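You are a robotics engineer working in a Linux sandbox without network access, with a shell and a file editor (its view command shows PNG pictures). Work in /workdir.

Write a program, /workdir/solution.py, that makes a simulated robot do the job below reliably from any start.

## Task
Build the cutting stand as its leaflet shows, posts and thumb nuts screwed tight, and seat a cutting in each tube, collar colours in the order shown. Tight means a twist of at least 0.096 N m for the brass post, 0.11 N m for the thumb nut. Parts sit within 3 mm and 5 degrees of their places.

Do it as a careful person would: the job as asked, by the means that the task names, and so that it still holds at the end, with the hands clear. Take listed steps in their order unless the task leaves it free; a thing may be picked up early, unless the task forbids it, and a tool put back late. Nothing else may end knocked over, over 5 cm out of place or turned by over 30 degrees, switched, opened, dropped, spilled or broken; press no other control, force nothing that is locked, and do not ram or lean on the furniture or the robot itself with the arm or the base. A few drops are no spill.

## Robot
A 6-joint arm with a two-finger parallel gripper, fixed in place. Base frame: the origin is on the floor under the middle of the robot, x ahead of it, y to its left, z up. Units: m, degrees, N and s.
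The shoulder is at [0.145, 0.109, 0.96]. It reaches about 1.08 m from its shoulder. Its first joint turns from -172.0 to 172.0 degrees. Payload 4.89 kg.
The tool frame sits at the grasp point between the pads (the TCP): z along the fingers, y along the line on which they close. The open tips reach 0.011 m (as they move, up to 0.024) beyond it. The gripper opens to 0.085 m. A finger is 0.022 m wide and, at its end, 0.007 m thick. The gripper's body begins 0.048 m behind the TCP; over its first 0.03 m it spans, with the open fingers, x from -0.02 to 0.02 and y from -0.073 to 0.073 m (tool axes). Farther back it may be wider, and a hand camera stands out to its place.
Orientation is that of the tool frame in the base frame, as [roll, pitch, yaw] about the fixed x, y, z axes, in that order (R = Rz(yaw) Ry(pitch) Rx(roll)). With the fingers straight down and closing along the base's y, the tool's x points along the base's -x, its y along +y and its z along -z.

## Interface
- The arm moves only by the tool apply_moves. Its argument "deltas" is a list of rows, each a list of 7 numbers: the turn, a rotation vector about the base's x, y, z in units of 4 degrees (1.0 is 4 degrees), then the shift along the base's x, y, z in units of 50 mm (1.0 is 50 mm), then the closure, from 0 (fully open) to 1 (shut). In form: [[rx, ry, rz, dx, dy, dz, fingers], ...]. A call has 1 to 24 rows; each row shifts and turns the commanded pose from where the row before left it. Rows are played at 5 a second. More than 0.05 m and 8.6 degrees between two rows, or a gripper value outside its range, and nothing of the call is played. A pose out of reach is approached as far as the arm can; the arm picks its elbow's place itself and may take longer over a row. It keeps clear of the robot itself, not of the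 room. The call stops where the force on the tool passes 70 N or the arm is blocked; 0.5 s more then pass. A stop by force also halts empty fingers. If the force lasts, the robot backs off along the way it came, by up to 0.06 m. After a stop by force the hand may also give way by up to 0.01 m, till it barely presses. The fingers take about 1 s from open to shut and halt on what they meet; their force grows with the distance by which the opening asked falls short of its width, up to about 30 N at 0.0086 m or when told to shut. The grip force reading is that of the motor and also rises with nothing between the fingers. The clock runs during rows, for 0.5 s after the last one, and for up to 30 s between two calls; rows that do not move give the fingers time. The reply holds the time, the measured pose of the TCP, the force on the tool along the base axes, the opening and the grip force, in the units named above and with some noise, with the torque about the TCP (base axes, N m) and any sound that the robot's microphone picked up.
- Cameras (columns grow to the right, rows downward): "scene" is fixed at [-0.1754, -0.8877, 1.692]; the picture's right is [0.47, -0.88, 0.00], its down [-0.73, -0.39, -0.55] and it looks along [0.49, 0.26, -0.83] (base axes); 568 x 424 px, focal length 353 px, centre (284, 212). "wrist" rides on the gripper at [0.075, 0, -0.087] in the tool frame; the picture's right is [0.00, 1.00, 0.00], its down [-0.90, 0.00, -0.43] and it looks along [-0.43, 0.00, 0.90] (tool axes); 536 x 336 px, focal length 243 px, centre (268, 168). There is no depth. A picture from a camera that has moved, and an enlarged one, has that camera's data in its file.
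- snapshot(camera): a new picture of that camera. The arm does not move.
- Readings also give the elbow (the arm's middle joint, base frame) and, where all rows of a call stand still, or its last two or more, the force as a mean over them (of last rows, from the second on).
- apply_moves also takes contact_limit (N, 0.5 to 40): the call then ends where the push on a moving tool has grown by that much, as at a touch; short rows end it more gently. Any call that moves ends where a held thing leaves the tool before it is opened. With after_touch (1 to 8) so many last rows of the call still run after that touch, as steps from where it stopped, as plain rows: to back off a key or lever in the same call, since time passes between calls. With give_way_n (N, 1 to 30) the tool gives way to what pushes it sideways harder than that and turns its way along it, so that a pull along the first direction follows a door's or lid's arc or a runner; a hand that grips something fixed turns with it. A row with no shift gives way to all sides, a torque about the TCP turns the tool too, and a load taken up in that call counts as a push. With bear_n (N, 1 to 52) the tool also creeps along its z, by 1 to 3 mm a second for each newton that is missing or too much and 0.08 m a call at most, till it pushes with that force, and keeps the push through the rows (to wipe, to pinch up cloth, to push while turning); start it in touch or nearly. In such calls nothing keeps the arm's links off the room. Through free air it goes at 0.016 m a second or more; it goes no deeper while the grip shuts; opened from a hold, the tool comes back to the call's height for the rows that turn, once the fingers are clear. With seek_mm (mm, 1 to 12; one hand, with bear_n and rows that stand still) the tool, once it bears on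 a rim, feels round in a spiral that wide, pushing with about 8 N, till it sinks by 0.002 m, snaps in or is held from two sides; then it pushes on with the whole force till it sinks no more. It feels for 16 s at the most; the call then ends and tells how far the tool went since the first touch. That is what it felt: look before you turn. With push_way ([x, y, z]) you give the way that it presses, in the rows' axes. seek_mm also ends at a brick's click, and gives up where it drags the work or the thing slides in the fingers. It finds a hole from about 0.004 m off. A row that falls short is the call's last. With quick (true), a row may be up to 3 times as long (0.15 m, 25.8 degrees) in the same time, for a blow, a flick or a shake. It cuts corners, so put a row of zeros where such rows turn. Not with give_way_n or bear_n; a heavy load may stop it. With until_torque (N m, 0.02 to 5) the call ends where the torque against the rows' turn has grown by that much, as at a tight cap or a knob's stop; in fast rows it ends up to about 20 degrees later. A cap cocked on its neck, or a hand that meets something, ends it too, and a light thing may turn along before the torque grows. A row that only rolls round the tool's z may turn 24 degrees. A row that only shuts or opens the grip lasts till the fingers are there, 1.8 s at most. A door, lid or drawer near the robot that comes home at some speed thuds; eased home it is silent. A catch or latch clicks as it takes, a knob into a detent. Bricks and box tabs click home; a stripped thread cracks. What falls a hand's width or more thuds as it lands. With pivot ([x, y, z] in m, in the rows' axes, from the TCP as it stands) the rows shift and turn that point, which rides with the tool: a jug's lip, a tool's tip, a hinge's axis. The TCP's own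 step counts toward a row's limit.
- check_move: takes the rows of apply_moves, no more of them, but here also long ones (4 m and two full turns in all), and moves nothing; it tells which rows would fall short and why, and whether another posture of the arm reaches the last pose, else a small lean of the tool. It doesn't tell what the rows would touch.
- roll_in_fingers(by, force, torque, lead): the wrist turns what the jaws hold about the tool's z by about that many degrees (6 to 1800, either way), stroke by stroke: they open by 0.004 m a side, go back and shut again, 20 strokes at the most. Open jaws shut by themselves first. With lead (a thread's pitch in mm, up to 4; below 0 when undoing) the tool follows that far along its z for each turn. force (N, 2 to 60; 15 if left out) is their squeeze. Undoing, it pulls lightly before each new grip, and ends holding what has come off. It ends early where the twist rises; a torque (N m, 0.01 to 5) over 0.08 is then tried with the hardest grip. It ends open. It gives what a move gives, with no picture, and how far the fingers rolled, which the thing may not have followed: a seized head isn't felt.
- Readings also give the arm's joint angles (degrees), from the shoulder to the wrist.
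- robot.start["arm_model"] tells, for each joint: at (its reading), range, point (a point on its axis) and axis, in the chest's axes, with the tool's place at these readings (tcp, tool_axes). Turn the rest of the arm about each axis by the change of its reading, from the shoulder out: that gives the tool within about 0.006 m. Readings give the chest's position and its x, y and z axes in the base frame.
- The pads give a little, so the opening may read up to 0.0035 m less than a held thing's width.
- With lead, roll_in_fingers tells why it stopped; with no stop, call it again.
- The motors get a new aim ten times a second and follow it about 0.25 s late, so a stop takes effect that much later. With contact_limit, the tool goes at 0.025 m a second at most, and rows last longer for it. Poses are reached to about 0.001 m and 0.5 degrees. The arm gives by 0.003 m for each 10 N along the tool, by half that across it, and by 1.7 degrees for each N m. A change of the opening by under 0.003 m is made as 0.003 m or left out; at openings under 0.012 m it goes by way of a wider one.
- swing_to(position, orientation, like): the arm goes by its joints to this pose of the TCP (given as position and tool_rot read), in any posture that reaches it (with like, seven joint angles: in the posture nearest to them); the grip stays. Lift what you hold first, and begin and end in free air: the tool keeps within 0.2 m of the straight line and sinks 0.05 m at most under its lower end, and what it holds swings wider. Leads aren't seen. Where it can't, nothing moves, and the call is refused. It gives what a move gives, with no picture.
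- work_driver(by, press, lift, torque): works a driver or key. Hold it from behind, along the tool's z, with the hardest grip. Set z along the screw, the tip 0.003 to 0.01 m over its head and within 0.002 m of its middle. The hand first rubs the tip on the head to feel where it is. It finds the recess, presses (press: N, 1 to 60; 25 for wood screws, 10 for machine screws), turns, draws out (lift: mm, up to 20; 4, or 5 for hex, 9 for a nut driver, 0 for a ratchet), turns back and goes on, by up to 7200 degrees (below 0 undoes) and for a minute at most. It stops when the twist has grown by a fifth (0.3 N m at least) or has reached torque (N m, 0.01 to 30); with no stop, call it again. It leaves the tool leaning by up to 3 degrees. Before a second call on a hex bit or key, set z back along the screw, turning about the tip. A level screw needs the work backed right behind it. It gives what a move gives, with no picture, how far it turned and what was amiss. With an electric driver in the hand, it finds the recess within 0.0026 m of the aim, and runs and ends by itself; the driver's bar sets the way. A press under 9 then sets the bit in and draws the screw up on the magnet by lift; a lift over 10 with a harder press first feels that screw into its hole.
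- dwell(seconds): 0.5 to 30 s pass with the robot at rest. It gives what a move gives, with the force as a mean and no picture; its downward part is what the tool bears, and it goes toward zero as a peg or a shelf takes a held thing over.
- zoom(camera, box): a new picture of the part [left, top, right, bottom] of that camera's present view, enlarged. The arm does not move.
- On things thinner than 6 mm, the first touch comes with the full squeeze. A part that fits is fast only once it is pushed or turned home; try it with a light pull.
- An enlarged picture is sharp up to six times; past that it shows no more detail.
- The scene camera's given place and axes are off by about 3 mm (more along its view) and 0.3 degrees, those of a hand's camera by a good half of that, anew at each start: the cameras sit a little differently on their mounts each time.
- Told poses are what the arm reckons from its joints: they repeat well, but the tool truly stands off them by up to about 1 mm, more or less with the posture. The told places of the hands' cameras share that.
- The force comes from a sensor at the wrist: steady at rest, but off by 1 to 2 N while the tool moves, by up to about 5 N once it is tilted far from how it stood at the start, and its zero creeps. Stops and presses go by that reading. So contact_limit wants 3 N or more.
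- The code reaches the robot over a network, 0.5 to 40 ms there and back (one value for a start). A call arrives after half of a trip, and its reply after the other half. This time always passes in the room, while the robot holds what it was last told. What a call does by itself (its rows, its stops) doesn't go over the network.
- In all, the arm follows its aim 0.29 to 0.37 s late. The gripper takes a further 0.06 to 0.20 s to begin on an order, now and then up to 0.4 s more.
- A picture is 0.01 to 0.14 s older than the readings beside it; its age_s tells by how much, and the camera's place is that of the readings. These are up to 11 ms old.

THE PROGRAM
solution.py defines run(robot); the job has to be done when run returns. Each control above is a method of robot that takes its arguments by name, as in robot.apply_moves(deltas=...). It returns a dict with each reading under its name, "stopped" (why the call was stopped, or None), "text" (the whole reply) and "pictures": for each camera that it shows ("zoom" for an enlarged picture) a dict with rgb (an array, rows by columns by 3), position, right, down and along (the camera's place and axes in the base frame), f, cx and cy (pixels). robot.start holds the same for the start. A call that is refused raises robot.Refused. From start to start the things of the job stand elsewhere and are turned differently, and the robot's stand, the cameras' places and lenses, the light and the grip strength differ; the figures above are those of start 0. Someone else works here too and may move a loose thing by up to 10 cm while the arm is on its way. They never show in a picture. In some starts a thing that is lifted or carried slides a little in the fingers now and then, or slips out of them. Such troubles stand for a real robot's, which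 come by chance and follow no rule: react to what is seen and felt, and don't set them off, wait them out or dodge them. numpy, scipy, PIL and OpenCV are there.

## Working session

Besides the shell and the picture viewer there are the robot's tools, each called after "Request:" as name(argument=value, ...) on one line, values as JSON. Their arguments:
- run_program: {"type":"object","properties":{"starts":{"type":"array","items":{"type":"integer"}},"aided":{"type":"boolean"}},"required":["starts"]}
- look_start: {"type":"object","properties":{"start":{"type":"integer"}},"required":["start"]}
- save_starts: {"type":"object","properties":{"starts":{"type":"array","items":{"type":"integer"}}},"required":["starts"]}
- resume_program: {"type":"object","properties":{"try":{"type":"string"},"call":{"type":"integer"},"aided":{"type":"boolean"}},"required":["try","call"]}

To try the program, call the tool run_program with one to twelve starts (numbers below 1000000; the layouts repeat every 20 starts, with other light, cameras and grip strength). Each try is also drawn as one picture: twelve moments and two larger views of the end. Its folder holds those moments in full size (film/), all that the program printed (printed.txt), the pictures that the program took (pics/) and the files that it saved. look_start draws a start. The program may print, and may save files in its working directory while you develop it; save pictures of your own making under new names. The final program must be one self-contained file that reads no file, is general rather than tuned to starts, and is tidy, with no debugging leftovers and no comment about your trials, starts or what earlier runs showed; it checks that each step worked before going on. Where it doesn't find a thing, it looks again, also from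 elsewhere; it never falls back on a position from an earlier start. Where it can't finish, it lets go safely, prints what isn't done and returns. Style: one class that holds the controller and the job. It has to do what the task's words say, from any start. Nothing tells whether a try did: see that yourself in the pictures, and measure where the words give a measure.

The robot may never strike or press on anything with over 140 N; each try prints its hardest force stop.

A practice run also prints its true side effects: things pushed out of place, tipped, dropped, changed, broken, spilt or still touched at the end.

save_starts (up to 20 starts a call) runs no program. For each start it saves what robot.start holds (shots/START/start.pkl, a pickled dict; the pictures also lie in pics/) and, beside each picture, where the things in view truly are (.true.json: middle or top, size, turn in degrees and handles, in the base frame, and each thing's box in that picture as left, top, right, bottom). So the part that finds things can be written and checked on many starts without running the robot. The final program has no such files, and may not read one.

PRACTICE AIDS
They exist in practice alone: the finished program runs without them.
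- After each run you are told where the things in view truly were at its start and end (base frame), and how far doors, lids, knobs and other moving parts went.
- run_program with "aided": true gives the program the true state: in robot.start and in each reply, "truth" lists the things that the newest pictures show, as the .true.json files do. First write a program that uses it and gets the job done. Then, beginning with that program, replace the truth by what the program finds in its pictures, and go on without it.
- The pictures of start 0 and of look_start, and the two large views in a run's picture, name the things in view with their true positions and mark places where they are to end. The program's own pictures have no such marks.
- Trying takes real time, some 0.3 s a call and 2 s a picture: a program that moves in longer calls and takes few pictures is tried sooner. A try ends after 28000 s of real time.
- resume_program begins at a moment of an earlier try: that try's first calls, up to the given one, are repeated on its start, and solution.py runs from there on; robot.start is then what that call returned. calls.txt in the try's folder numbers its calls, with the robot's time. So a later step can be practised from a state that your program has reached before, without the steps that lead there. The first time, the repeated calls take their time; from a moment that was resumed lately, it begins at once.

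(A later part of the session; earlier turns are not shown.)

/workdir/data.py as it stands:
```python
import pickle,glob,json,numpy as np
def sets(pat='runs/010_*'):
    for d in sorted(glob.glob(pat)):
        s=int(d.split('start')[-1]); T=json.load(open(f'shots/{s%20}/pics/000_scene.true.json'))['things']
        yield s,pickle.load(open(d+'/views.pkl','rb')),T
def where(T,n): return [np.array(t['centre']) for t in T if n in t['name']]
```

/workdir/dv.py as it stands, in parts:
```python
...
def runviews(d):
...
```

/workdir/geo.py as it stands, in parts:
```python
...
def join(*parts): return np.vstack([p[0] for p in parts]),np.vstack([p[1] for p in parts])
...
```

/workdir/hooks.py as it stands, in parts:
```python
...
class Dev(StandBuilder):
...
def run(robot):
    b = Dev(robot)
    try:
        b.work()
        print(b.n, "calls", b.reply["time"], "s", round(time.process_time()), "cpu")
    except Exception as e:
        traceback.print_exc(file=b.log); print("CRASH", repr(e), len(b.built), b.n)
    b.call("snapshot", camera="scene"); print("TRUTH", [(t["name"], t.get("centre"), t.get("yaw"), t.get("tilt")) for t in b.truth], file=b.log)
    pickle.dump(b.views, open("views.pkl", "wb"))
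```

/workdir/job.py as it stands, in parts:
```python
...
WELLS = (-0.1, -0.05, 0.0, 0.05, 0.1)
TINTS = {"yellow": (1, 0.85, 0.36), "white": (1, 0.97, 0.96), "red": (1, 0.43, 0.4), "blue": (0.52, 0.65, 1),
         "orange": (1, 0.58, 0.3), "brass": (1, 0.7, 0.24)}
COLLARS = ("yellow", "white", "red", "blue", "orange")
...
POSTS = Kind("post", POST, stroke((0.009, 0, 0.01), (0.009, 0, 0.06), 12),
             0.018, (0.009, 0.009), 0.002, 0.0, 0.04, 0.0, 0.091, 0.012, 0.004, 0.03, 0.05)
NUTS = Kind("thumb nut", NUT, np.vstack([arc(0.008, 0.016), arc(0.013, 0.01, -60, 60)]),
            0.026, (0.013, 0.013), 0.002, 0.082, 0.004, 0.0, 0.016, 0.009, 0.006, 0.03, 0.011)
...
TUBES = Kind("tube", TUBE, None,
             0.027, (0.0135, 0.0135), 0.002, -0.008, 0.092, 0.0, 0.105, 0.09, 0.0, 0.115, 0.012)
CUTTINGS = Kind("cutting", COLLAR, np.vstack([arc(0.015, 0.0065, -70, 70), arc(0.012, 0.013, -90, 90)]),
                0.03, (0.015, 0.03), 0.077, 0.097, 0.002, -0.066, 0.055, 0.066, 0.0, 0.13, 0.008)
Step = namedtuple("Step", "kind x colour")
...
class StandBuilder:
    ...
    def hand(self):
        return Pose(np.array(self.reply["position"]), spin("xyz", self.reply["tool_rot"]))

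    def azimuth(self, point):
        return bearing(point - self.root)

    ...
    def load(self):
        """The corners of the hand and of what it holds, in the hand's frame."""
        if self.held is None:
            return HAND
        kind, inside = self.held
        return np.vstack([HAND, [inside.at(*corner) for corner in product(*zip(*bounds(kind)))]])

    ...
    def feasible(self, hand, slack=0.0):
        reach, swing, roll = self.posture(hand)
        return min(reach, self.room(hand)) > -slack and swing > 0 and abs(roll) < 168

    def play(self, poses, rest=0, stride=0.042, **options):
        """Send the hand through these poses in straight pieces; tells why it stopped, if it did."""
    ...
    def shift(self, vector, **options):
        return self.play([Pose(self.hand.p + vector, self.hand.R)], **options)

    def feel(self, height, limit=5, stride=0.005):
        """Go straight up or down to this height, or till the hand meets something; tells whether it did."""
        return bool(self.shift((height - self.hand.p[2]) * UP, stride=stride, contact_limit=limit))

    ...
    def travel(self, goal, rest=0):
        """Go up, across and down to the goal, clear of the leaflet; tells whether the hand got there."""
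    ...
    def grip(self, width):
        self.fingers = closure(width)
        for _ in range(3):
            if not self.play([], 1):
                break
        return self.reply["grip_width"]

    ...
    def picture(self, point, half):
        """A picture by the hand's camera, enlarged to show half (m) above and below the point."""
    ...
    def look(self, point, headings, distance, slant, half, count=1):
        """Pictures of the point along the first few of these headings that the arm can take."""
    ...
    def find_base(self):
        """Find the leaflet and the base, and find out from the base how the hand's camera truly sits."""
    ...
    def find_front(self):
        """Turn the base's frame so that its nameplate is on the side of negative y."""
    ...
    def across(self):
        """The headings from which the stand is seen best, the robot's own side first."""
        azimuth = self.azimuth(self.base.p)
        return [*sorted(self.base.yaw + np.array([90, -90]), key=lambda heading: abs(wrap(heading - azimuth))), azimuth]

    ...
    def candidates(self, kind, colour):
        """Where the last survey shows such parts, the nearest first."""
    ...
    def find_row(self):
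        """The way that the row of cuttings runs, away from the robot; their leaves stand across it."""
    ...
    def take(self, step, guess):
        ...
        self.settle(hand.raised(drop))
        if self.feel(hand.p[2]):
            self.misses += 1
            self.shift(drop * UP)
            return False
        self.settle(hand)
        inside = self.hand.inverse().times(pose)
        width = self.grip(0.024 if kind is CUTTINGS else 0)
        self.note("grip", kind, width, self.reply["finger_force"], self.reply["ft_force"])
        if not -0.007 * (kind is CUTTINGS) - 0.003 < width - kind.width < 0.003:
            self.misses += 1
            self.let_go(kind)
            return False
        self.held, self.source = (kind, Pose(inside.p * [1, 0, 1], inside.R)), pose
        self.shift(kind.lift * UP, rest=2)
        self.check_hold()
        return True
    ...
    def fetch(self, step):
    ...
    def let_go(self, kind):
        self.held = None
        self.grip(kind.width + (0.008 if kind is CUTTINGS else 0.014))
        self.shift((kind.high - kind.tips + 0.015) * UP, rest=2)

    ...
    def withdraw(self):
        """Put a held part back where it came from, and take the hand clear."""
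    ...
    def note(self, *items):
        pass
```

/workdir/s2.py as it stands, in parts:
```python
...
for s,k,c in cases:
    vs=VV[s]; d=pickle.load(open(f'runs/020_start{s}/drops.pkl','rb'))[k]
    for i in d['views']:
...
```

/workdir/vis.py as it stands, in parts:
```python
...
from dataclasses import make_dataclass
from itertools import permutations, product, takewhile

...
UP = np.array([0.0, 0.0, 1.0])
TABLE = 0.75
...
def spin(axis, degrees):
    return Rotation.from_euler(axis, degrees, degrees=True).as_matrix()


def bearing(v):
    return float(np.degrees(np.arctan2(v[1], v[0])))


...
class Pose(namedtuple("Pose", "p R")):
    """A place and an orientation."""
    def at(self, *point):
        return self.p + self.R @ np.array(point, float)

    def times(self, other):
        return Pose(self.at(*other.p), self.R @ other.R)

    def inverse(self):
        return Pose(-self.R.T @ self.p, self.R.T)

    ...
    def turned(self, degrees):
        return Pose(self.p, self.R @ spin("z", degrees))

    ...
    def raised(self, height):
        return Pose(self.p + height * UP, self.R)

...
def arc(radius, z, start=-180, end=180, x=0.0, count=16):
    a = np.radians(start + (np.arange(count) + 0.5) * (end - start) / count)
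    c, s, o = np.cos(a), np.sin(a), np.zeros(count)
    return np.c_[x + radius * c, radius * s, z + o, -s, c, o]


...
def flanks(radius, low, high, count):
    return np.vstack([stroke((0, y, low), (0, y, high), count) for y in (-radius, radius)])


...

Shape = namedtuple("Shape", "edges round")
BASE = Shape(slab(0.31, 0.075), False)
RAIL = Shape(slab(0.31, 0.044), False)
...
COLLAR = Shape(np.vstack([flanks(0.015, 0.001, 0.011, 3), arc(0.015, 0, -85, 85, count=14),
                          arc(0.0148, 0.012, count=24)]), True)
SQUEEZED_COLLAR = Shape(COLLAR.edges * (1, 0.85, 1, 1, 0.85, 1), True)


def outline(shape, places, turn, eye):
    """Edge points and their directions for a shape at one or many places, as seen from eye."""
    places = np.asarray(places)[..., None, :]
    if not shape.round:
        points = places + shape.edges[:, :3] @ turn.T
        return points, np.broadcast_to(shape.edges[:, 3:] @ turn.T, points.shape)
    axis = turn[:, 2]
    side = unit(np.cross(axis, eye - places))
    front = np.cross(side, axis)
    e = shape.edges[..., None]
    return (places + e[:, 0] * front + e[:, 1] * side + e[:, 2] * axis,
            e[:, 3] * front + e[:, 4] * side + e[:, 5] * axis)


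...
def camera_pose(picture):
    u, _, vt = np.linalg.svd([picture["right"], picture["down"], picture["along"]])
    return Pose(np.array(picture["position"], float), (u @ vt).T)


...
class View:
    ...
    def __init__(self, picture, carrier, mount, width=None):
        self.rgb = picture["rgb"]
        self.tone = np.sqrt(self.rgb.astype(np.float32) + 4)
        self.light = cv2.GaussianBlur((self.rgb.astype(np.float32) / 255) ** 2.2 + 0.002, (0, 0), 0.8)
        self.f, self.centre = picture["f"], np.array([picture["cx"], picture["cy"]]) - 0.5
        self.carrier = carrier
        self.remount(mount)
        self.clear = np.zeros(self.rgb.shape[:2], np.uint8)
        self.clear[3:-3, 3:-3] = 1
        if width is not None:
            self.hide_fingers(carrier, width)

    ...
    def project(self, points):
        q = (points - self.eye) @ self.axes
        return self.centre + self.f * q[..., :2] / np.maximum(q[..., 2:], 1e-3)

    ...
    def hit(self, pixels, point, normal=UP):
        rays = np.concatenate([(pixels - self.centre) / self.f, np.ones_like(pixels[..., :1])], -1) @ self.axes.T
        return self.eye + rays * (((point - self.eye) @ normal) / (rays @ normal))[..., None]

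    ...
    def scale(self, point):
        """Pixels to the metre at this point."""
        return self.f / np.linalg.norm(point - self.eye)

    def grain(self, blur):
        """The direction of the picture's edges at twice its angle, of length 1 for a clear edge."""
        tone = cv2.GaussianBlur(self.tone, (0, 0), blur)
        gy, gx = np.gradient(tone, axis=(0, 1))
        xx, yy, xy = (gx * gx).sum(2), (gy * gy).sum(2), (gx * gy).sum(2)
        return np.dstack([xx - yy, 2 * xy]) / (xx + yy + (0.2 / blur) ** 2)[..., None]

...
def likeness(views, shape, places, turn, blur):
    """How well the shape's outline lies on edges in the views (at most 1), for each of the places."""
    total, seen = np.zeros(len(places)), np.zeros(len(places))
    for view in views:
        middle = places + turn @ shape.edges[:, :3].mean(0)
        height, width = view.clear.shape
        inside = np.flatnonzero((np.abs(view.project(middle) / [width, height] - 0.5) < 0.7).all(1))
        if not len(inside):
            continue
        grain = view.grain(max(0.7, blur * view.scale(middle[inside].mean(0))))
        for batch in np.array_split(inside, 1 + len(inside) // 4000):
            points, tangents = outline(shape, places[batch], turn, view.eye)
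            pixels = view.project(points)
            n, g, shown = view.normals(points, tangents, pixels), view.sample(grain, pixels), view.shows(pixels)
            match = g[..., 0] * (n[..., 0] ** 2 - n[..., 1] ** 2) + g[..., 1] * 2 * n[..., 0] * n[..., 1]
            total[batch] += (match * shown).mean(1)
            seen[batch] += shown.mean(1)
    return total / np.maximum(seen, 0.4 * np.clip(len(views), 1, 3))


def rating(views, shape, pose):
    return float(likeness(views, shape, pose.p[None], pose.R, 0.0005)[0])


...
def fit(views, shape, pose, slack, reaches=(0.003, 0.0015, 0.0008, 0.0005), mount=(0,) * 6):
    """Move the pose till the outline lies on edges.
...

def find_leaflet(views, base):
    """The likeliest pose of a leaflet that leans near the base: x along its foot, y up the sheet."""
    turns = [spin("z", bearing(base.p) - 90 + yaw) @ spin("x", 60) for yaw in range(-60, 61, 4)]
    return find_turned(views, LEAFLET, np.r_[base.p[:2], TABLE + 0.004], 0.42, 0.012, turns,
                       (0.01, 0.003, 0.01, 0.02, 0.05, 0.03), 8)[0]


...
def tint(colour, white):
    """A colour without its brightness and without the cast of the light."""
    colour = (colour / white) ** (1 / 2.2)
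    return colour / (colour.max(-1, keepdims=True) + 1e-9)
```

View /workdir/view/a.png

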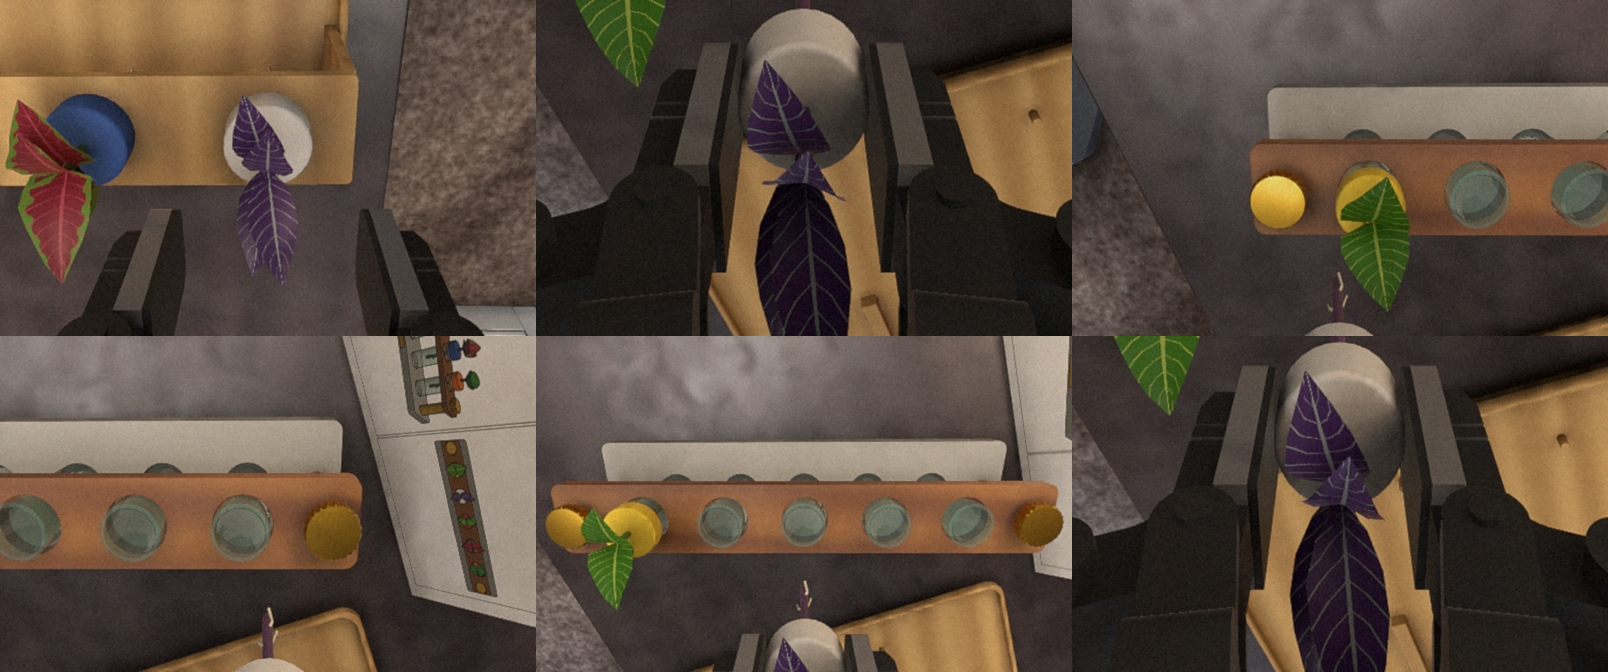

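```bash
cd /workdir
cat > x1.py <<'E'


def run(robot):
    b = Dev(robot)
    D = []
    first = robot.start["position"][0] > 0 and True
    try:
        b.find_base(); b.find_front()
        b.steps = [Step(TUBES, x, None) for x in WELLS] + [Step(CUTTINGS, x, c) for x, c in zip(WELLS, COLLARS)]
        b.find_row(); b.candidates(TUBES, None)
        for w in (0.024, 0.021, 0.018):
            b.grip(0.04); b.grip(w); b.play([], 4); b.note("empty", w, b.reply["grip_width"], b.reply["finger_force"])
        for i, widths in ((5, (0.04, 0.021, 0.04, 0.020)), (6, (0.04, 0.018, 0.04, 0.0)), (7, None)):
            step = b.steps[i]
            b.fetch(step); b.feel(b.hand.p[2] - step.kind.lift + 0.001); b.held = None
            if widths:
                for w in widths:
                    b.grip(w); b.play([], 4); b.note("collar", step.colour, w, b.reply["grip_width"], b.reply["finger_force"]); b.picture(b.hand.at(0, 0, 0.02), 0.03)
            else:
                b.grip(0.04); b.shift(0.02 * UP); b.grip(0); b.play([], 4); b.note("stem", step.colour, b.reply["grip_width"], b.reply["finger_force"]); b.picture(b.hand.at(0, 0, 0.02), 0.03)
            b.let_go(CUTTINGS)
        az = b.azimuth(b.base.p)
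        near = b.across()[0]
        spots = [(b.base.p - 0.075 * spin("z", near)[:, 0] + 0.03 * spin("z", near)[:, 1], TABLE, near + 90), (b.base.at(-0.03, 0.024, 0), b.base.p[2], b.base.yaw),
                 (b.base.p - 0.075 * spin("z", near)[:, 0] - 0.03 * spin("z", near)[:, 1], TABLE, near - 90)]
        for i, (p, z, way) in enumerate(spots):
            step = b.steps[i]
            b.fetch(step)
            part = Pose(np.r_[p[:2], z + 0.012], spin("z", way) @ spin("y", 42))
            hs = [part.turned(t - (bearing(b.held[1].R.T[:, 1]) - 90)).times(b.held[1].inverse()) for t in (180, 0)]
            hs = [h for h in hs if h.at(1, 0, 0)[2] > h.p[2]] + hs
            h = next((h for h in hs if b.feasible(h)), None)
            if h is None: b.note("no"); b.withdraw(); continue
            b.travel(h.raised(0.02)); b.feel(h.p[2] - 0.01, 3); b.held = None; b.grip(0.05); b.play([h.raised(0.1)], 8)
            c = np.r_[p[:2], z + 0.0135] + 0.05 * spin("z", way)[:, 0]
            n0 = len(b.views); b.fingers = 0.0
            b.look(c, [az], 0.22, 10, 0.075)
            for hd in (0, 180, 35, 215, -35, 145): b.look(c, [way + hd], 0.22, 42, 0.055)
            D.append(dict(way=way, c=c, views=list(range(n0, len(b.views)))))
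    except Exception as e:
        traceback.print_exc(file=b.log); print("CRASH", repr(e))
    b.withdraw()
    pickle.dump(b.views, open("views.pkl", "wb")); pickle.dump(D, open("drops.pkl", "wb"))
E
cat vis.py job.py hooks.py x1.py > solution.py && python3 -c "import solution"
```

```text
(no output)
```

Request:
run_program(starts=[83,88], aided=true)

```text
start 83: the program ran to its end; ended at 312 s after 193 calls; force stops 0; side effects: none; picture: runs/023_start83/film.png
truly, at the start (base frame, m): stand base middle [0.332, -0.605, 0.767], turned 102.0 degrees; tube rail middle [0.018, -0.873, 0.788], turned -45.0 degrees; glass tube middle [0.356, -0.335, 0.826], turned -132.0 degrees; pothos cutting middle [0.569, -0.377, 0.844], turned -42.0 degrees; glass tube middle [0.403, -0.376, 0.826], turned -132.0 degrees; inch plant cutting middle [0.431, -0.252, 0.843], turned -42.0 degrees; glass tube middle [0.449, -0.418, 0.826], turned -132.0 degrees; mint cutting middle [0.615, -0.418, 0.839], turned -42.0 degrees; glass tube middle [0.495, -0.459, 0.826], turned -132.0 degrees; coleus cutting middle [0.477, -0.294, 0.842], turned -42.0 degrees; glass tube middle [0.541, -0.501, 0.826], turned -132.0 degrees; pilea cutting middle [0.524, -0.334, 0.84], turned -42.0 degrees; brass post middle [0.085, -0.75, 0.819], turned -135.0 degrees; brass post middle [0.148, -0.813, 0.819], turned -135.0 degrees; thumb nut middle [0.013, -0.758, 0.782], turned -135.0 degrees; thumb nut middle [0.076, -0.822, 0.782], turned -135.0 degrees
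truly, at the end (base frame, m): stand base middle [0.332, -0.605, 0.767], turned 102.0 degrees; tube rail middle [0.018, -0.873, 0.788], turned -45.0 degrees; glass tube middle [0.242, -0.536, 0.764], turned -168.0 degrees; pothos cutting middle [0.57, -0.378, 0.844], turned -48.0 degrees; glass tube middle [0.304, -0.581, 0.786], turned -168.0 degrees; inch plant cutting middle [0.433, -0.252, 0.843], turned -42.0 degrees; glass tube middle [0.449, -0.419, 0.826], turned -132.0 degrees; mint cutting middle [0.616, -0.421, 0.839], turned -41.0 degrees; glass tube middle [0.496, -0.46, 0.826], turned -132.0 degrees; coleus cutting middle [0.478, -0.294, 0.842], turned -42.0 degrees; glass tube middle [0.542, -0.502, 0.826], turned -132.0 degrees; pilea cutting middle [0.525, -0.334, 0.84], turned -42.0 degrees; brass post middle [0.085, -0.75, 0.819], turned -135.0 degrees; brass post middle [0.148, -0.813, 0.819], turned -135.0 degrees; thumb nut middle [0.013, -0.758, 0.782], turned -135.0 degrees; thumb nut middle [0.076, -0.822, 0.782], turned -135.0 degrees

start 88: the program ran to its end; ended at 390 s after 215 calls; force stops 0; side effects: none; picture: runs/023_start88/film.png
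truly, at the start (base frame, m): stand base middle [0.352, -0.699, 0.767], turned -171.0 degrees; tube rail middle [0.053, -0.909, 0.788], turned -45.0 degrees; glass tube middle [0.395, -0.363, 0.826], turned -136.0 degrees; pothos cutting middle [0.603, -0.42, 0.844], turned -46.0 degrees; glass tube middle [0.438, -0.407, 0.826], turned -136.0 degrees; inch plant cutting middle [0.475, -0.286, 0.843], turned -46.0 degrees; glass tube middle [0.48, -0.452, 0.826], turned -136.0 degrees; mint cutting middle [0.646, -0.465, 0.839], turned -46.0 degrees; glass tube middle [0.523, -0.497, 0.826], turned -136.0 degrees; coleus cutting middle [0.518, -0.331, 0.842], turned -46.0 degrees; glass tube middle [0.566, -0.542, 0.826], turned -136.0 degrees; pilea cutting middle [0.562, -0.374, 0.84], turned -46.0 degrees; brass post middle [0.12, -0.785, 0.819], turned -135.0 degrees; brass post middle [0.184, -0.849, 0.819], turned -135.0 degrees; thumb nut middle [0.048, -0.793, 0.782], turned -135.0 degrees; thumb nut middle [0.112, -0.857, 0.782], turned -135.0 degrees
truly, at the end (base frame, m): stand base middle [0.352, -0.699, 0.767], turned -171.0 degrees; tube rail middle [0.053, -0.909, 0.788], turned -45.0 degrees; glass tube middle [0.426, -0.61, 0.764], turned -82.0 degrees; pothos cutting middle [0.604, -0.422, 0.844], turned -46.0 degrees; glass tube middle [0.325, -0.729, 0.786], turned 100.0 degrees; inch plant cutting middle [0.477, -0.287, 0.843], turned -46.0 degrees; glass tube middle [0.252, -0.641, 0.764], turned 100.0 degrees; mint cutting middle [0.648, -0.468, 0.839], turned -46.0 degrees; glass tube middle [0.525, -0.498, 0.826], turned -137.0 degrees; coleus cutting middle [0.519, -0.332, 0.842], turned -46.0 degrees; glass tube middle [0.567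, -0.543, 0.826], turned -137.0 degrees; pilea cutting middle [0.564, -0.375, 0.84], turned -46.0 degrees; brass post middle [0.12, -0.785, 0.819], turned -135.0 degrees; brass post middle [0.184, -0.849, 0.819], turned -135.0 degrees; thumb nut middle [0.048, -0.793, 0.782], turned -135.0 degrees; thumb nut middle [0.112, -0.857, 0.782], turned -135.0 degrees
```

```bash
cd /workdir && for s in 83 88; do grep -E "empty|collar|stem|!| no|Error" runs/023_start$s/log.txt | cut -c1-170; done; cat > s4.py <<'E'
from dv import *
import pickle
ims=[]
for s in (83,88):
    vs=list(runviews(f'023_start{s}').values()); D=pickle.load(open(f'runs/023_start{s}/drops.pkl','rb'))
    for d in D:
        print(s,d['way'],d['c'],len(d['views']))
        r=[]
        for i in d['views']:
            v=vs[i]; im=v.rgb.copy(); u=v.project(d['c']+0.045*spin('z',d['way'])[:,0]+0.02*UP); cv2.putText(im,'open',tuple(int(a) for a in u),0,0.6,(255,0,0),1); r.append(im)
        ims+= (r+[r[0]*0]*4)[:4]
montage(ims,4,'view/a.png')
E
python3 s4.py
```

```text
30 68.8 empty 0.024 0.024 0.100
33 72.7 empty 0.021 0.021 0.000
36 76.5 empty 0.018 0.018 0.100
50 101.4 collar yellow 0.040 0.040 0.100
53 104.0 collar yellow 0.021 0.023 4.400
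56 106.7 collar yellow 0.040 0.041 0.100
59 109.6 collar yellow 0.020 0.022 5.600
76 137.0 collar white 0.040 0.041 0.000
79 139.7 collar white 0.018 0.021 8.800
82 142.4 collar white 0.040 0.040 0.000
85 145.2 collar white 0.000 0.017 29.700
109 178.9 stem red 0.010 30.100
185 298.0 no
34 89.9 empty 0.024 0.024 0.000
37 94.0 empty 0.021 0.021 0.000
40 98.0 empty 0.018 0.018 0.100
54 123.2 collar yellow 0.040 0.040 0.000
57 126.2 collar yellow 0.021 0.023 5.500
60 129.0 collar yellow 0.040 0.040 0.200
63 131.9 collar yellow 0.020 0.022 6.000
83 162.5 collar white 0.040 0.040 0.100
86 166.2 collar white 0.018 0.021 10.100
89 169.0 collar white 0.040 0.040 0.100
92 171.9 collar white 0.000 0.017 45.300
   ! 104 apply_moves {'stopped': 'stopped in row 1: the held thing left the tool; the commanded pose is '}  [0.6452, -0.4659, 0.8744] [-0.2, 0.2, -0.2] 0.0256
   ! 105 apply_moves {'stopped': 'stopped in row 1: the held thing left the tool; the commanded pose is '}  [0.6452, -0.4659, 0.8745] [-0.1, 0.1, -0.1] 0.0271
114 206.6 stem red 0.009 44.600
83 102.54758749599176 [ 0.2416 -0.5431  0.7635] 5
83 102.54758749599176 [ 0.3044 -0.5906  0.7852] 6
88 9.557326056129625 [ 0.4175 -0.6119  0.7635] 6
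88 -170.44267394387037 [ 0.3353 -0.7262  0.785 ] 6
88 -170.44267394387037 [ 0.2597 -0.6385  0.7635] 7
```

View /workdir/view/a.png

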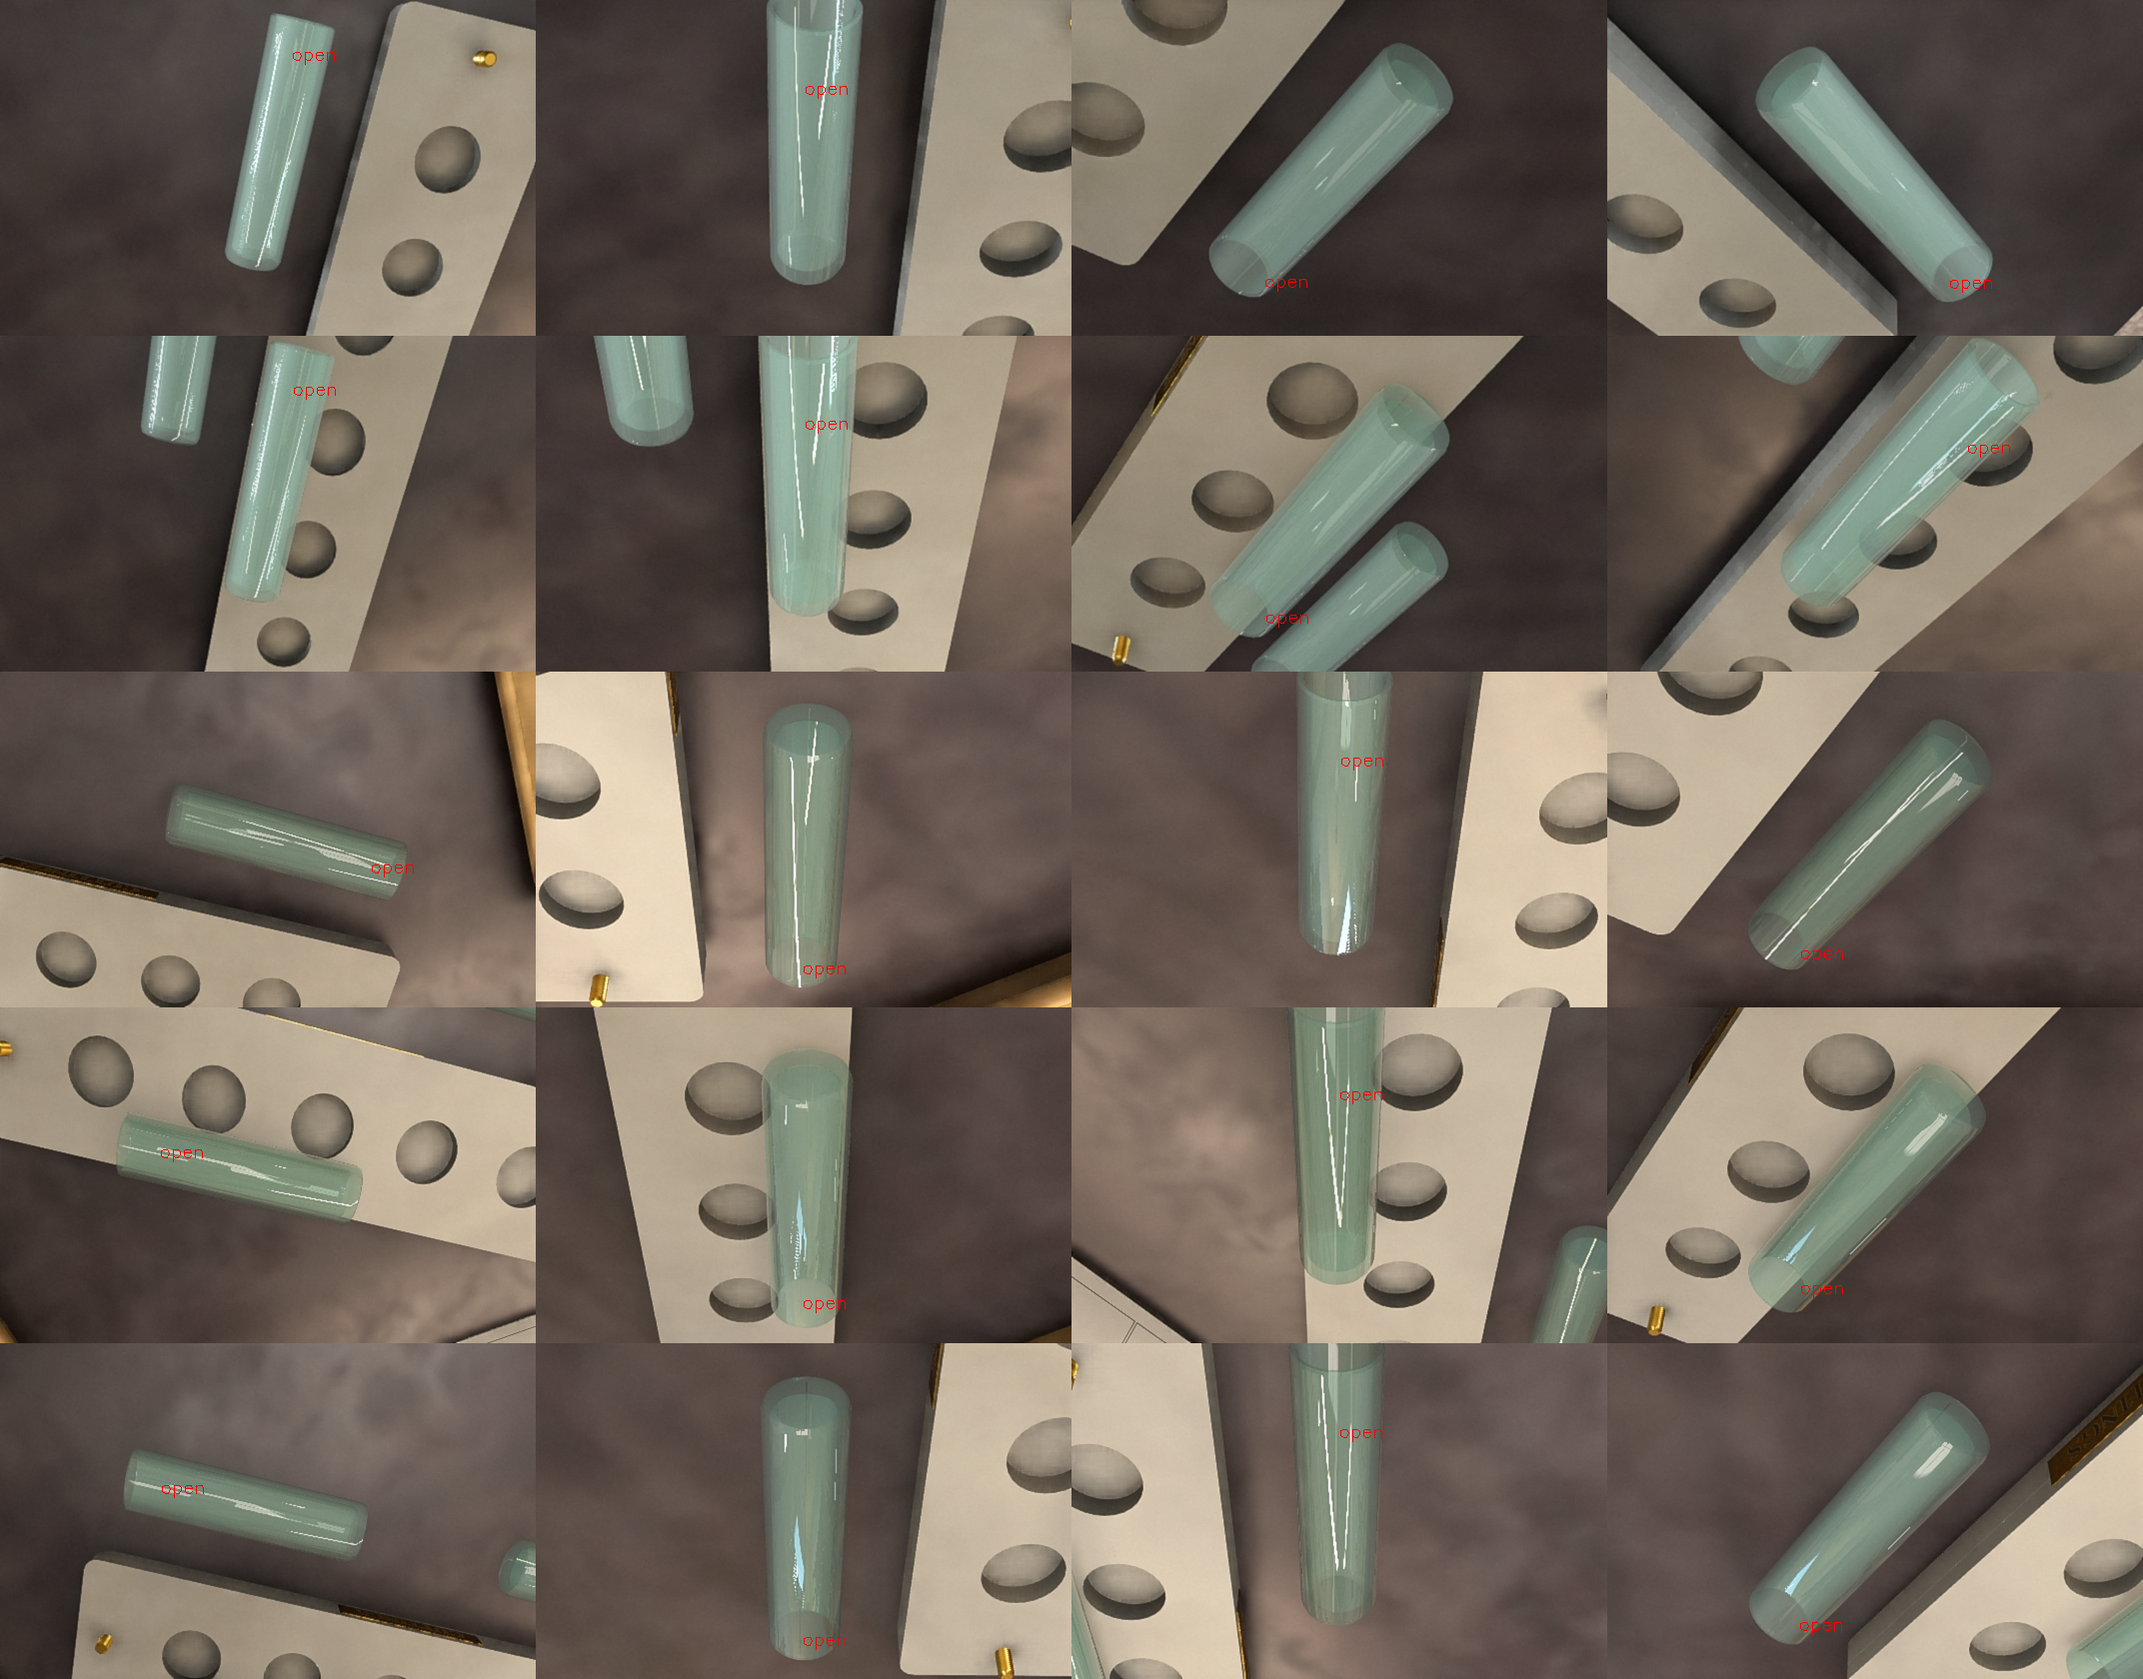

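```bash
cd /workdir
cp job.py job_022.py; cp vis.py vis_022.py
cat > s5.py <<'E'
from dv import *
import pickle
cases=[(83,0,(0.262,-0.632,0.758)),(83,3,(0.104,-0.653,0.761)),(96,4,(0.412,-0.633,0.763)),(88,0,(0.231,-0.502,0.758)),(83,1,(0.168,-0.699,0.759)),(96,5,(0.338,-0.525,0.767))]
ims=[]
VV={s:list(runviews(f'020_start{s}').values()) for s in (83,88,96)}
for s,k,c in cases:
    vs=VV[s]; d=pickle.load(open(f'runs/020_start{s}/drops.pkl','rb'))[k]
    for i in d['views']:
        v=vs[i]; u=v.project(np.array(c)); h=(0.06 if k in (1,5) else 0.03)*v.scale(np.array(c))
        M=np.array([[120/h,0,120-u[0]*120/h],[0,120/h,120-u[1]*120/h]])
        ims.append(cv2.warpAffine(v.rgb,M,(240,240),flags=cv2.INTER_CUBIC))
V=list(runviews('023_start83').values())
from PIL import Image
top=np.vstack([np.hstack(ims[i:i+6]) for i in range(0,18,6)])
E_=pickle.load(open('runs/023_start83/views.pkl','rb'))
r=[e['pic']['rgb'] for e in E_ if e['n'] in (60,80,86,110)]
r=np.hstack([cv2.resize(a,(360,226)) for a in r])
Image.fromarray(np.vstack([top,r])).save('view/a.png')
E
python3 s5.py
```

```text
(no output)
```

View /workdir/view/a.png

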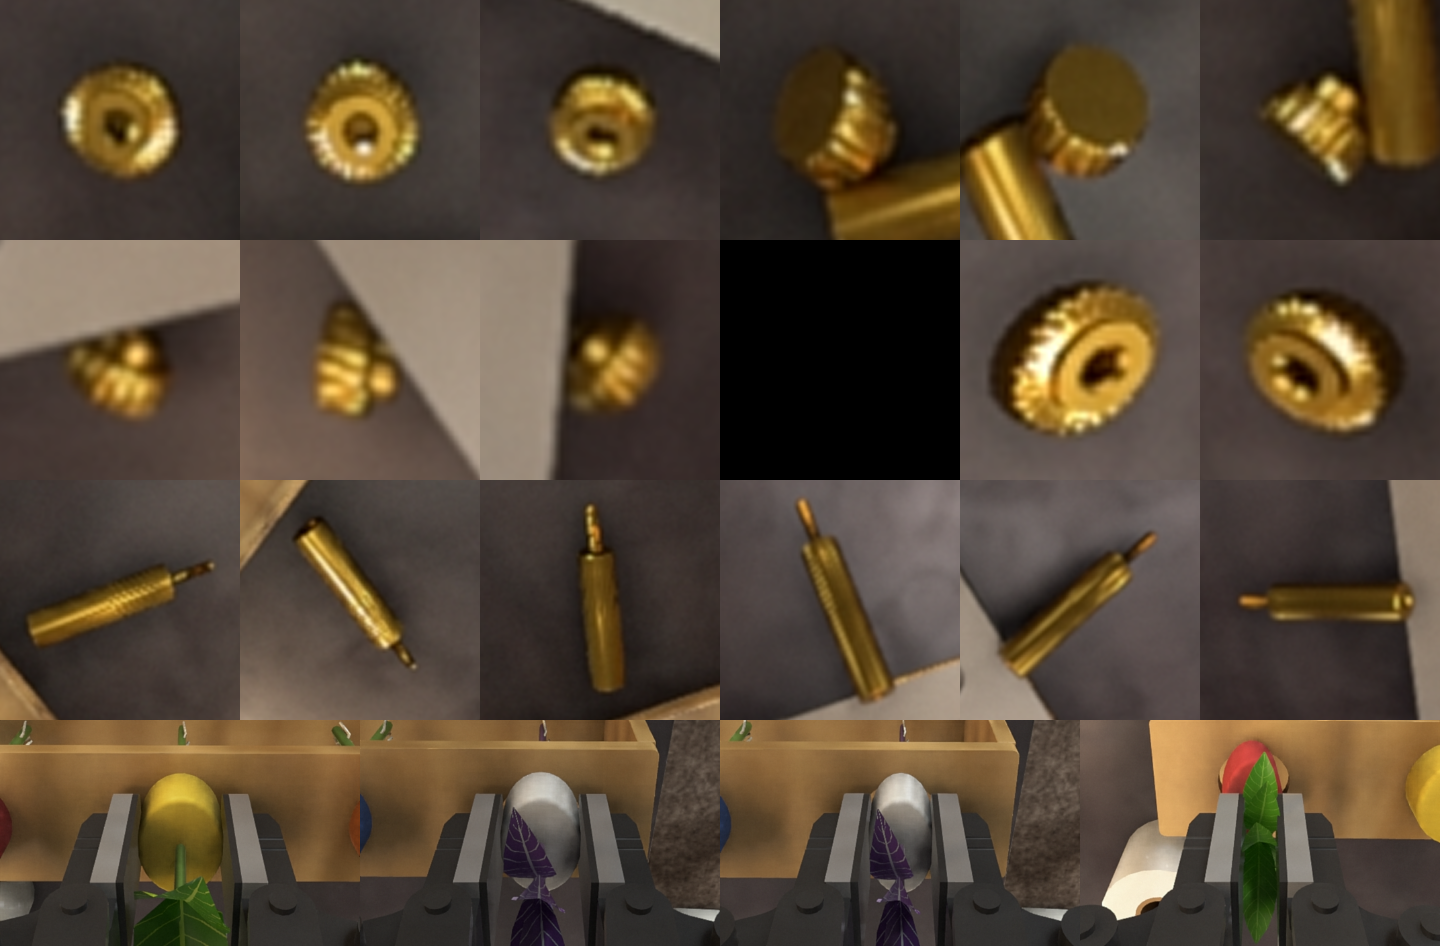

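```bash
cd /workdir && python3 - <<'E'
s=open('vis.py').read()
s=s.replace('''Shape = namedtuple("Shape", "edges round")
''','''def drum(radius, half, count):
    return np.vstack([flanks(radius, 0.001 - half, half - 0.001, count), arc(radius, -half, -90, 90, count=8),
                      arc(radius, half)])


Shape = namedtuple("Shape", "edges round")
''')
s=s.replace('''SQUEEZED_COLLAR = Shape(COLLAR.edges * (1, 0.85, 1, 1, 0.85, 1), True)
''','''SQUEEZED_COLLAR = Shape(COLLAR.edges * (1, 0.75, 1, 1, 0.75, 1), True)
FALLEN_POST = Shape(np.vstack([drum(0.009, 0.035, 14), flanks(0.003, 0.038, 0.055, 6)]), True)
FALLEN_NUT = Shape(drum(0.0125, 0.005, 4), True)
FALLEN_TUBE = Shape(drum(0.0135, 0.0525, 14), True)
FALLEN_CUTTING = Shape(np.vstack([drum(0.015, 0.006, 3), flanks(0.0105, -0.014, -0.008, 2),
                                  arc(0.0105, -0.0145, -90, 90, count=6), flanks(0.002, -0.06, -0.02, 7)]), True)
NECK = Shape(np.vstack([arc(0.0075, -0.0105), arc(0.003, -0.0105, count=6), flanks(0.0075, -0.01, -0.006, 2)]), True)
''')
s=s.replace('''    """Edge points and their directions for a shape at one or many places, as seen from eye."""
''','''    """Edge points and their directions for a shape at one or many places, as seen from eye.

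    A round shape turns its x toward the eye; seen from below, its far side is mirrored in z.
    """
''')
s=s.replace('''    return (places + e[:, 0] * front + e[:, 1] * side + e[:, 2] * axis,
''','''    mirror = np.where((e[:, 0] < 0) & (e[:, 2] > 0) & ((eye - places) @ axis[:, None] < 0), -1, 1)
    return (places + e[:, 0] * front + e[:, 1] * side + mirror * e[:, 2] * axis,
''')
s=s.replace('''        self.carrier = carrier
''','''        self.carrier = carrier
        self.grain = lru_cache(2)(self.grain)
''')
s=s.replace("from itertools import","from functools import lru_cache\nfrom itertools import")
s=s.replace("grain = view.grain(max(0.7, blur * view.scale(middle[inside].mean(0))))","grain = view.grain(max(0.7, round(blur * view.scale(middle[inside].mean(0)), 1)))")
s=s.replace('''def find_leaflet(''','''def attitudes(tilts, spacing):
    """Orientations whose z is tilted by these angles, all the way round."""
    return [spin("z", yaw) @ spin("y", tilt) for tilt in tilts
            for yaw in np.linspace(0, 360, 1 + int(359 * np.sin(np.radians(tilt)) / spacing), endpoint=False)]


def find_tumbled(views, standing, fallen, pixels, count):
    """The likeliest poses of a round part at any height and tilt, the best first.

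    pixels holds, for each view, where the part's middle may be.
    """
    def best(views, places, turns, blur):
        scores = np.array([likeness(views, fallen if turn[2, 2] < 1 else standing, places, turn, blur) for turn in turns])
        return scores.max(0), scores.argmax(0)

    seeds = []
    for view, spots in zip(views, pixels):
        places = view.hit(spots, (TABLE + 0.03) * UP)
        scores, _ = best([view], places, attitudes(range(0, 181, 45), 15), 0.002)
        while scores.max(initial=0) > 0.25:
            seeds.append((scores.max(), view, spots[scores.argmax()]))
            scores[np.linalg.norm(places - places[scores.argmax()], axis=1) < 0.02] = 0
    found, turns = [], attitudes([0, *range(18, 181, 12)], 12)
    for _, view, spot in sorted(seeds, key=lambda seed: -seed[0])[:count]:
        places = np.array([view.hit(spot, z * UP) for z in TABLE + np.arange(0.007, 0.14, 0.003)])
        scores, choice = best(views, places, turns, 0.002)
        pose = Pose(places[scores.argmax()], turns[choice[scores.argmax()]])
        shape, tilt = (fallen, 0.1) if pose.R[2, 2] < 1 else (standing, 0)
        pose = fit(views, shape, pose, (0.003, 0.003, 0.003, tilt, tilt, 0), (0.004, 0.002, 0.001, 0.0006))
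        found.append((rating(views, shape, pose), pose))
    return sorted(found, key=lambda item: -item[0])


def find_leaflet(''')
open('vis.py','w').write(s)
E
cat > s6.py <<'E'
from dv import *
import pickle,sys
exec(open('job.py').read())
TINTS['glass']=(0.78,0.98,0.92)
NAMES = {"post": "post", "thumb nut": "nut", "rail": "rail", "tube": "glass", "cutting": "cutting"}
K={'post':(POSTS,FALLEN_POST,0.035),'thumb nut':(NUTS,FALLEN_NUT,0.0105),'tube':(TUBES,FALLEN_TUBE,0.0525),'cutting':(CUTTINGS,FALLEN_CUTTING,0.006)}
def spots(view,white,colour):
    match=np.linalg.norm(tint(view.light,white)-TINTS[colour],axis=2)<0.19
    size=view.scale(view.hit(view.centre,TABLE*UP))
    share=cv2.GaussianBlur(match.astype(np.float32),(0,0),0.005*size)*view.clear
    step=max(1,int(0.003*size))
    return step*np.argwhere(share[::step,::step]>0.25)[:,::-1].astype(float)
ims=[];out=[]
for s in (83,88,96):
    vs=list(runviews(f'020_start{s}').values()); E=pickle.load(open(f'runs/020_start{s}/views.pkl','rb')); D=pickle.load(open(f'runs/020_start{s}/drops.pkl','rb'))
    for k,d in enumerate(D):
        if d['kind']=='rail': continue
        kind,fallen,mid=K[d['kind']]; V=[vs[i] for i in d['views']]; white=E[-1]['white']
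        col=d['colour'] or ('glass' if kind is TUBES else 'brass')
        t0=time.time(); px=[spots(v,white,col) for v in V]
        standing=Shape(kind.shape.edges-(0,0,mid,0,0,0),True)
        f=find_tumbled(V,standing,fallen,px,8)
        T={tuple(t['centre']):t for v in V for t in v.truth if NAMES[d['kind']] in t['name']}
        r=[];seen=[]
        for sc,p in f:
            if any(np.linalg.norm(p.p-q)<0.01 for q in seen): continue
            seen.append(p.p)
            c=p.at(0,0,{'post':.0105,'thumb nut':-.0025,'tube':0,'cutting':-.013}[d['kind']])
            t=min(T.values(),key=lambda t:np.linalg.norm(c-t['centre'])) if T else dict(centre=c*0,tilt=-1)
            r.append(f"{sc:.2f} e{1000*np.linalg.norm(c-t['centre']):.0f} t{np.degrees(np.arccos(p.R[2,2])):.0f}/{t['tilt']}")
        print(s,k,d['kind'],d['colour'] or '',[len(p) for p in px],f'{time.time()-t0:.0f}s',' | '.join(r[:5]),flush=True)
        out.append((s,k,[(sc,tuple(p)) for sc,p in f]))
pickle.dump(out,open('view/tumbled.pkl','wb'))
E
python3 s6.py
```

```text
83 0 thumb nut  [862, 79, 396] 4s 0.72 e5 t136/0 | 0.70 e2 t31/180 | 0.40 e61 t0/0 | 0.18 e127 t0/0 | 0.15 e298 t143/0
83 1 post  [1008, 706, 762] 7s 0.77 e2 t0/0 | 0.59 e252 t44/0 | 0.56 e303 t99/0 | 0.49 e272 t97/0 | 0.39 e17 t134/90
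83 2 cutting yellow [3260, 5069, 1502] 10s 0.60 e345 t0/98 | 0.36 e20 t0/98 | 0.24 e158 t137/0 | 0.22 e46 t33/0 | 0.14 e332 t111/98
83 3 thumb nut  [1117, 910, 827] 5s 0.77 e3 t37/180 | 0.55 e448 t60/180 | 0.53 e2 t166/45 | 0.40 e25 t90/45 | 0.40 e330 t61/180
83 4 post  [904, 774, 566] 7s 0.70 e1 t0/0 | 0.51 e317 t92/0 | 0.45 e337 t56/0 | 0.42 e223 t123/0 | 0.42 e190 t64/90
83 5 tube  [8436, 14478, 13559] 23s 0.62 e12 t15/0 | 0.56 e206 t114/90 | 0.48 e55 t133/0 | 0.47 e26 t21/0 | 0.40 e527 t124/90
83 6 cutting white [29035, 32623, 33352] 55s 0.70 e103 t0/90 | 0.66 e122 t0/90 | 0.66 e107 t0/90 | 0.63 e131 t0/90 | 0.61 e168 t0/90
83 7 cutting red [124, 564, 675] 6s 0.58 e4 t0/0 | 0.40 e5 t0/0 | 0.32 e156 t0/98 | 0.24 e82 t20/0 | 0.23 e100 t139/0
88 0 thumb nut  [1217, 85, 667] 4s 0.80 e4 t0/180 | 0.77 e8 t137/0 | 0.59 e95 t86/0 | 0.48 e120 t122/0 | 0.37 e227 t51/180
88 1 post  [848, 601, 809] 7s 0.84 e2 t0/0 | 0.78 e0 t0/0 | 0.52 e284 t41/0 | 0.47 e275 t145/0
88 2 tube  [4137, 7525, 8112] 15s 0.56 e1 t179/0 | 0.37 e44 t0/0 | 0.33 e54 t0/0 | 0.32 e39 t67/0 | 0.28 e55 t27/90
88 3 cutting yellow [3182, 1893, 1322] 9s 0.65 e2 t91/90 | 0.64 e352 t0/90 | 0.44 e161 t0/90 | 0.41 e458 t0/90 | 0.41 e155 t136/90
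88 4 thumb nut  [403, 316, 643] 4s 0.85 e1 t0/0 | 0.51 e218 t161/0 | 0.43 e74 t170/0 | 0.38 e214 t90/0 | 0.28 e56 t29/0
88 5 post  [965, 827, 1091] 7s 0.79 e1 t0/0 | 0.55 e312 t97/90 | 0.55 e313 t77/90 | 0.44 e184 t45/0 | 0.43 e287 t106/90
88 6 tube  [4426, 7286, 8015] 15s 0.54 e3 t178/0 | 0.53 e259 t57/0 | 0.33 e70 t135/0 | 0.32 e59 t140/90 | 0.29 e134 t42/0
88 7 cutting white [28325, 22515, 29042] 47s 0.53 e129 t0/0 | 0.51 e148 t0/0 | 0.32 e106 t74/0 | 0.23 e261 t126/0 | 0.20 e289 t137/0
88 8 cutting red [123, 563, 675] 5s 0.37 e79 t0/0 | 0.33 e50 t69/0 | 0.23 e81 t0/0 | 0.22 e20 t135/0 | 0.22 e113 t0/0
96 0 thumb nut  [669, 813, 872] 5s 0.90 e1 t0/0 | 0.86 e2 t30/0 | 0.45 e235 t49/0 | 0.39 e68 t21/0 | 0.23 e63 t85/0
96 1 post  [947, 305, 614] 7s 0.82 e1 t0/0 | 0.75 e2 t0/0 | 0.44 e258 t43/0 | 0.40 e196 t42/0 | 0.39 e116 t69/0
96 2 tube  [10092, 15798, 11545] 21s 0.54 e16 t0/0 | 0.42 e311 t41/0 | 0.42 e64 t53/0 | 0.41 e16 t0/0 | 0.39 e148 t44/0
96 3 cutting yellow [3665, 1374, 1348] 6s 0.41 e386 t129/88 | 0.36 e60 t149/0 | 0.32 e515 t0/88 | 0.31 e338 t41/88 | 0.30 e8 t0/88
96 4 thumb nut  [796, 289, 616] 4s 0.65 e19 t49/0 | 0.63 e262 t158/90 | 0.50 e234 t135/90 | 0.46 e171 t145/90 | 0.43 e3 t120/90
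96 5 post  [958, 412, 650] 6s 0.44 e14 t108/90 | 0.44 e268 t114/90 | 0.40 e255 t115/90 | 0.39 e187 t64/90 | 0.34 e38 t115/90
96 6 tube  [9233, 13254, 9694] 19s 0.64 e226 t49/90 | 0.50 e2 t178/0 | 0.44 e12 t175/0 | 0.40 e223 t43/0 | 0.31 e316 t54/90
96 7 cutting white [26234, 25259, 23199] 38s 0.63 e110 t0/90 | 0.62 e68 t0/90 | 0.57 e125 t0/0 | 0.31 e148 t0/0 | 0.27 e61 t0/0
96 8 cutting red [146, 502, 820] 5s 0.60 e3 t0/0 | 0.48 e9 t0/0 | 0.43 e4 t0/0 | 0.35 e92 t131/0 | 0.24 e129 t39/90
```

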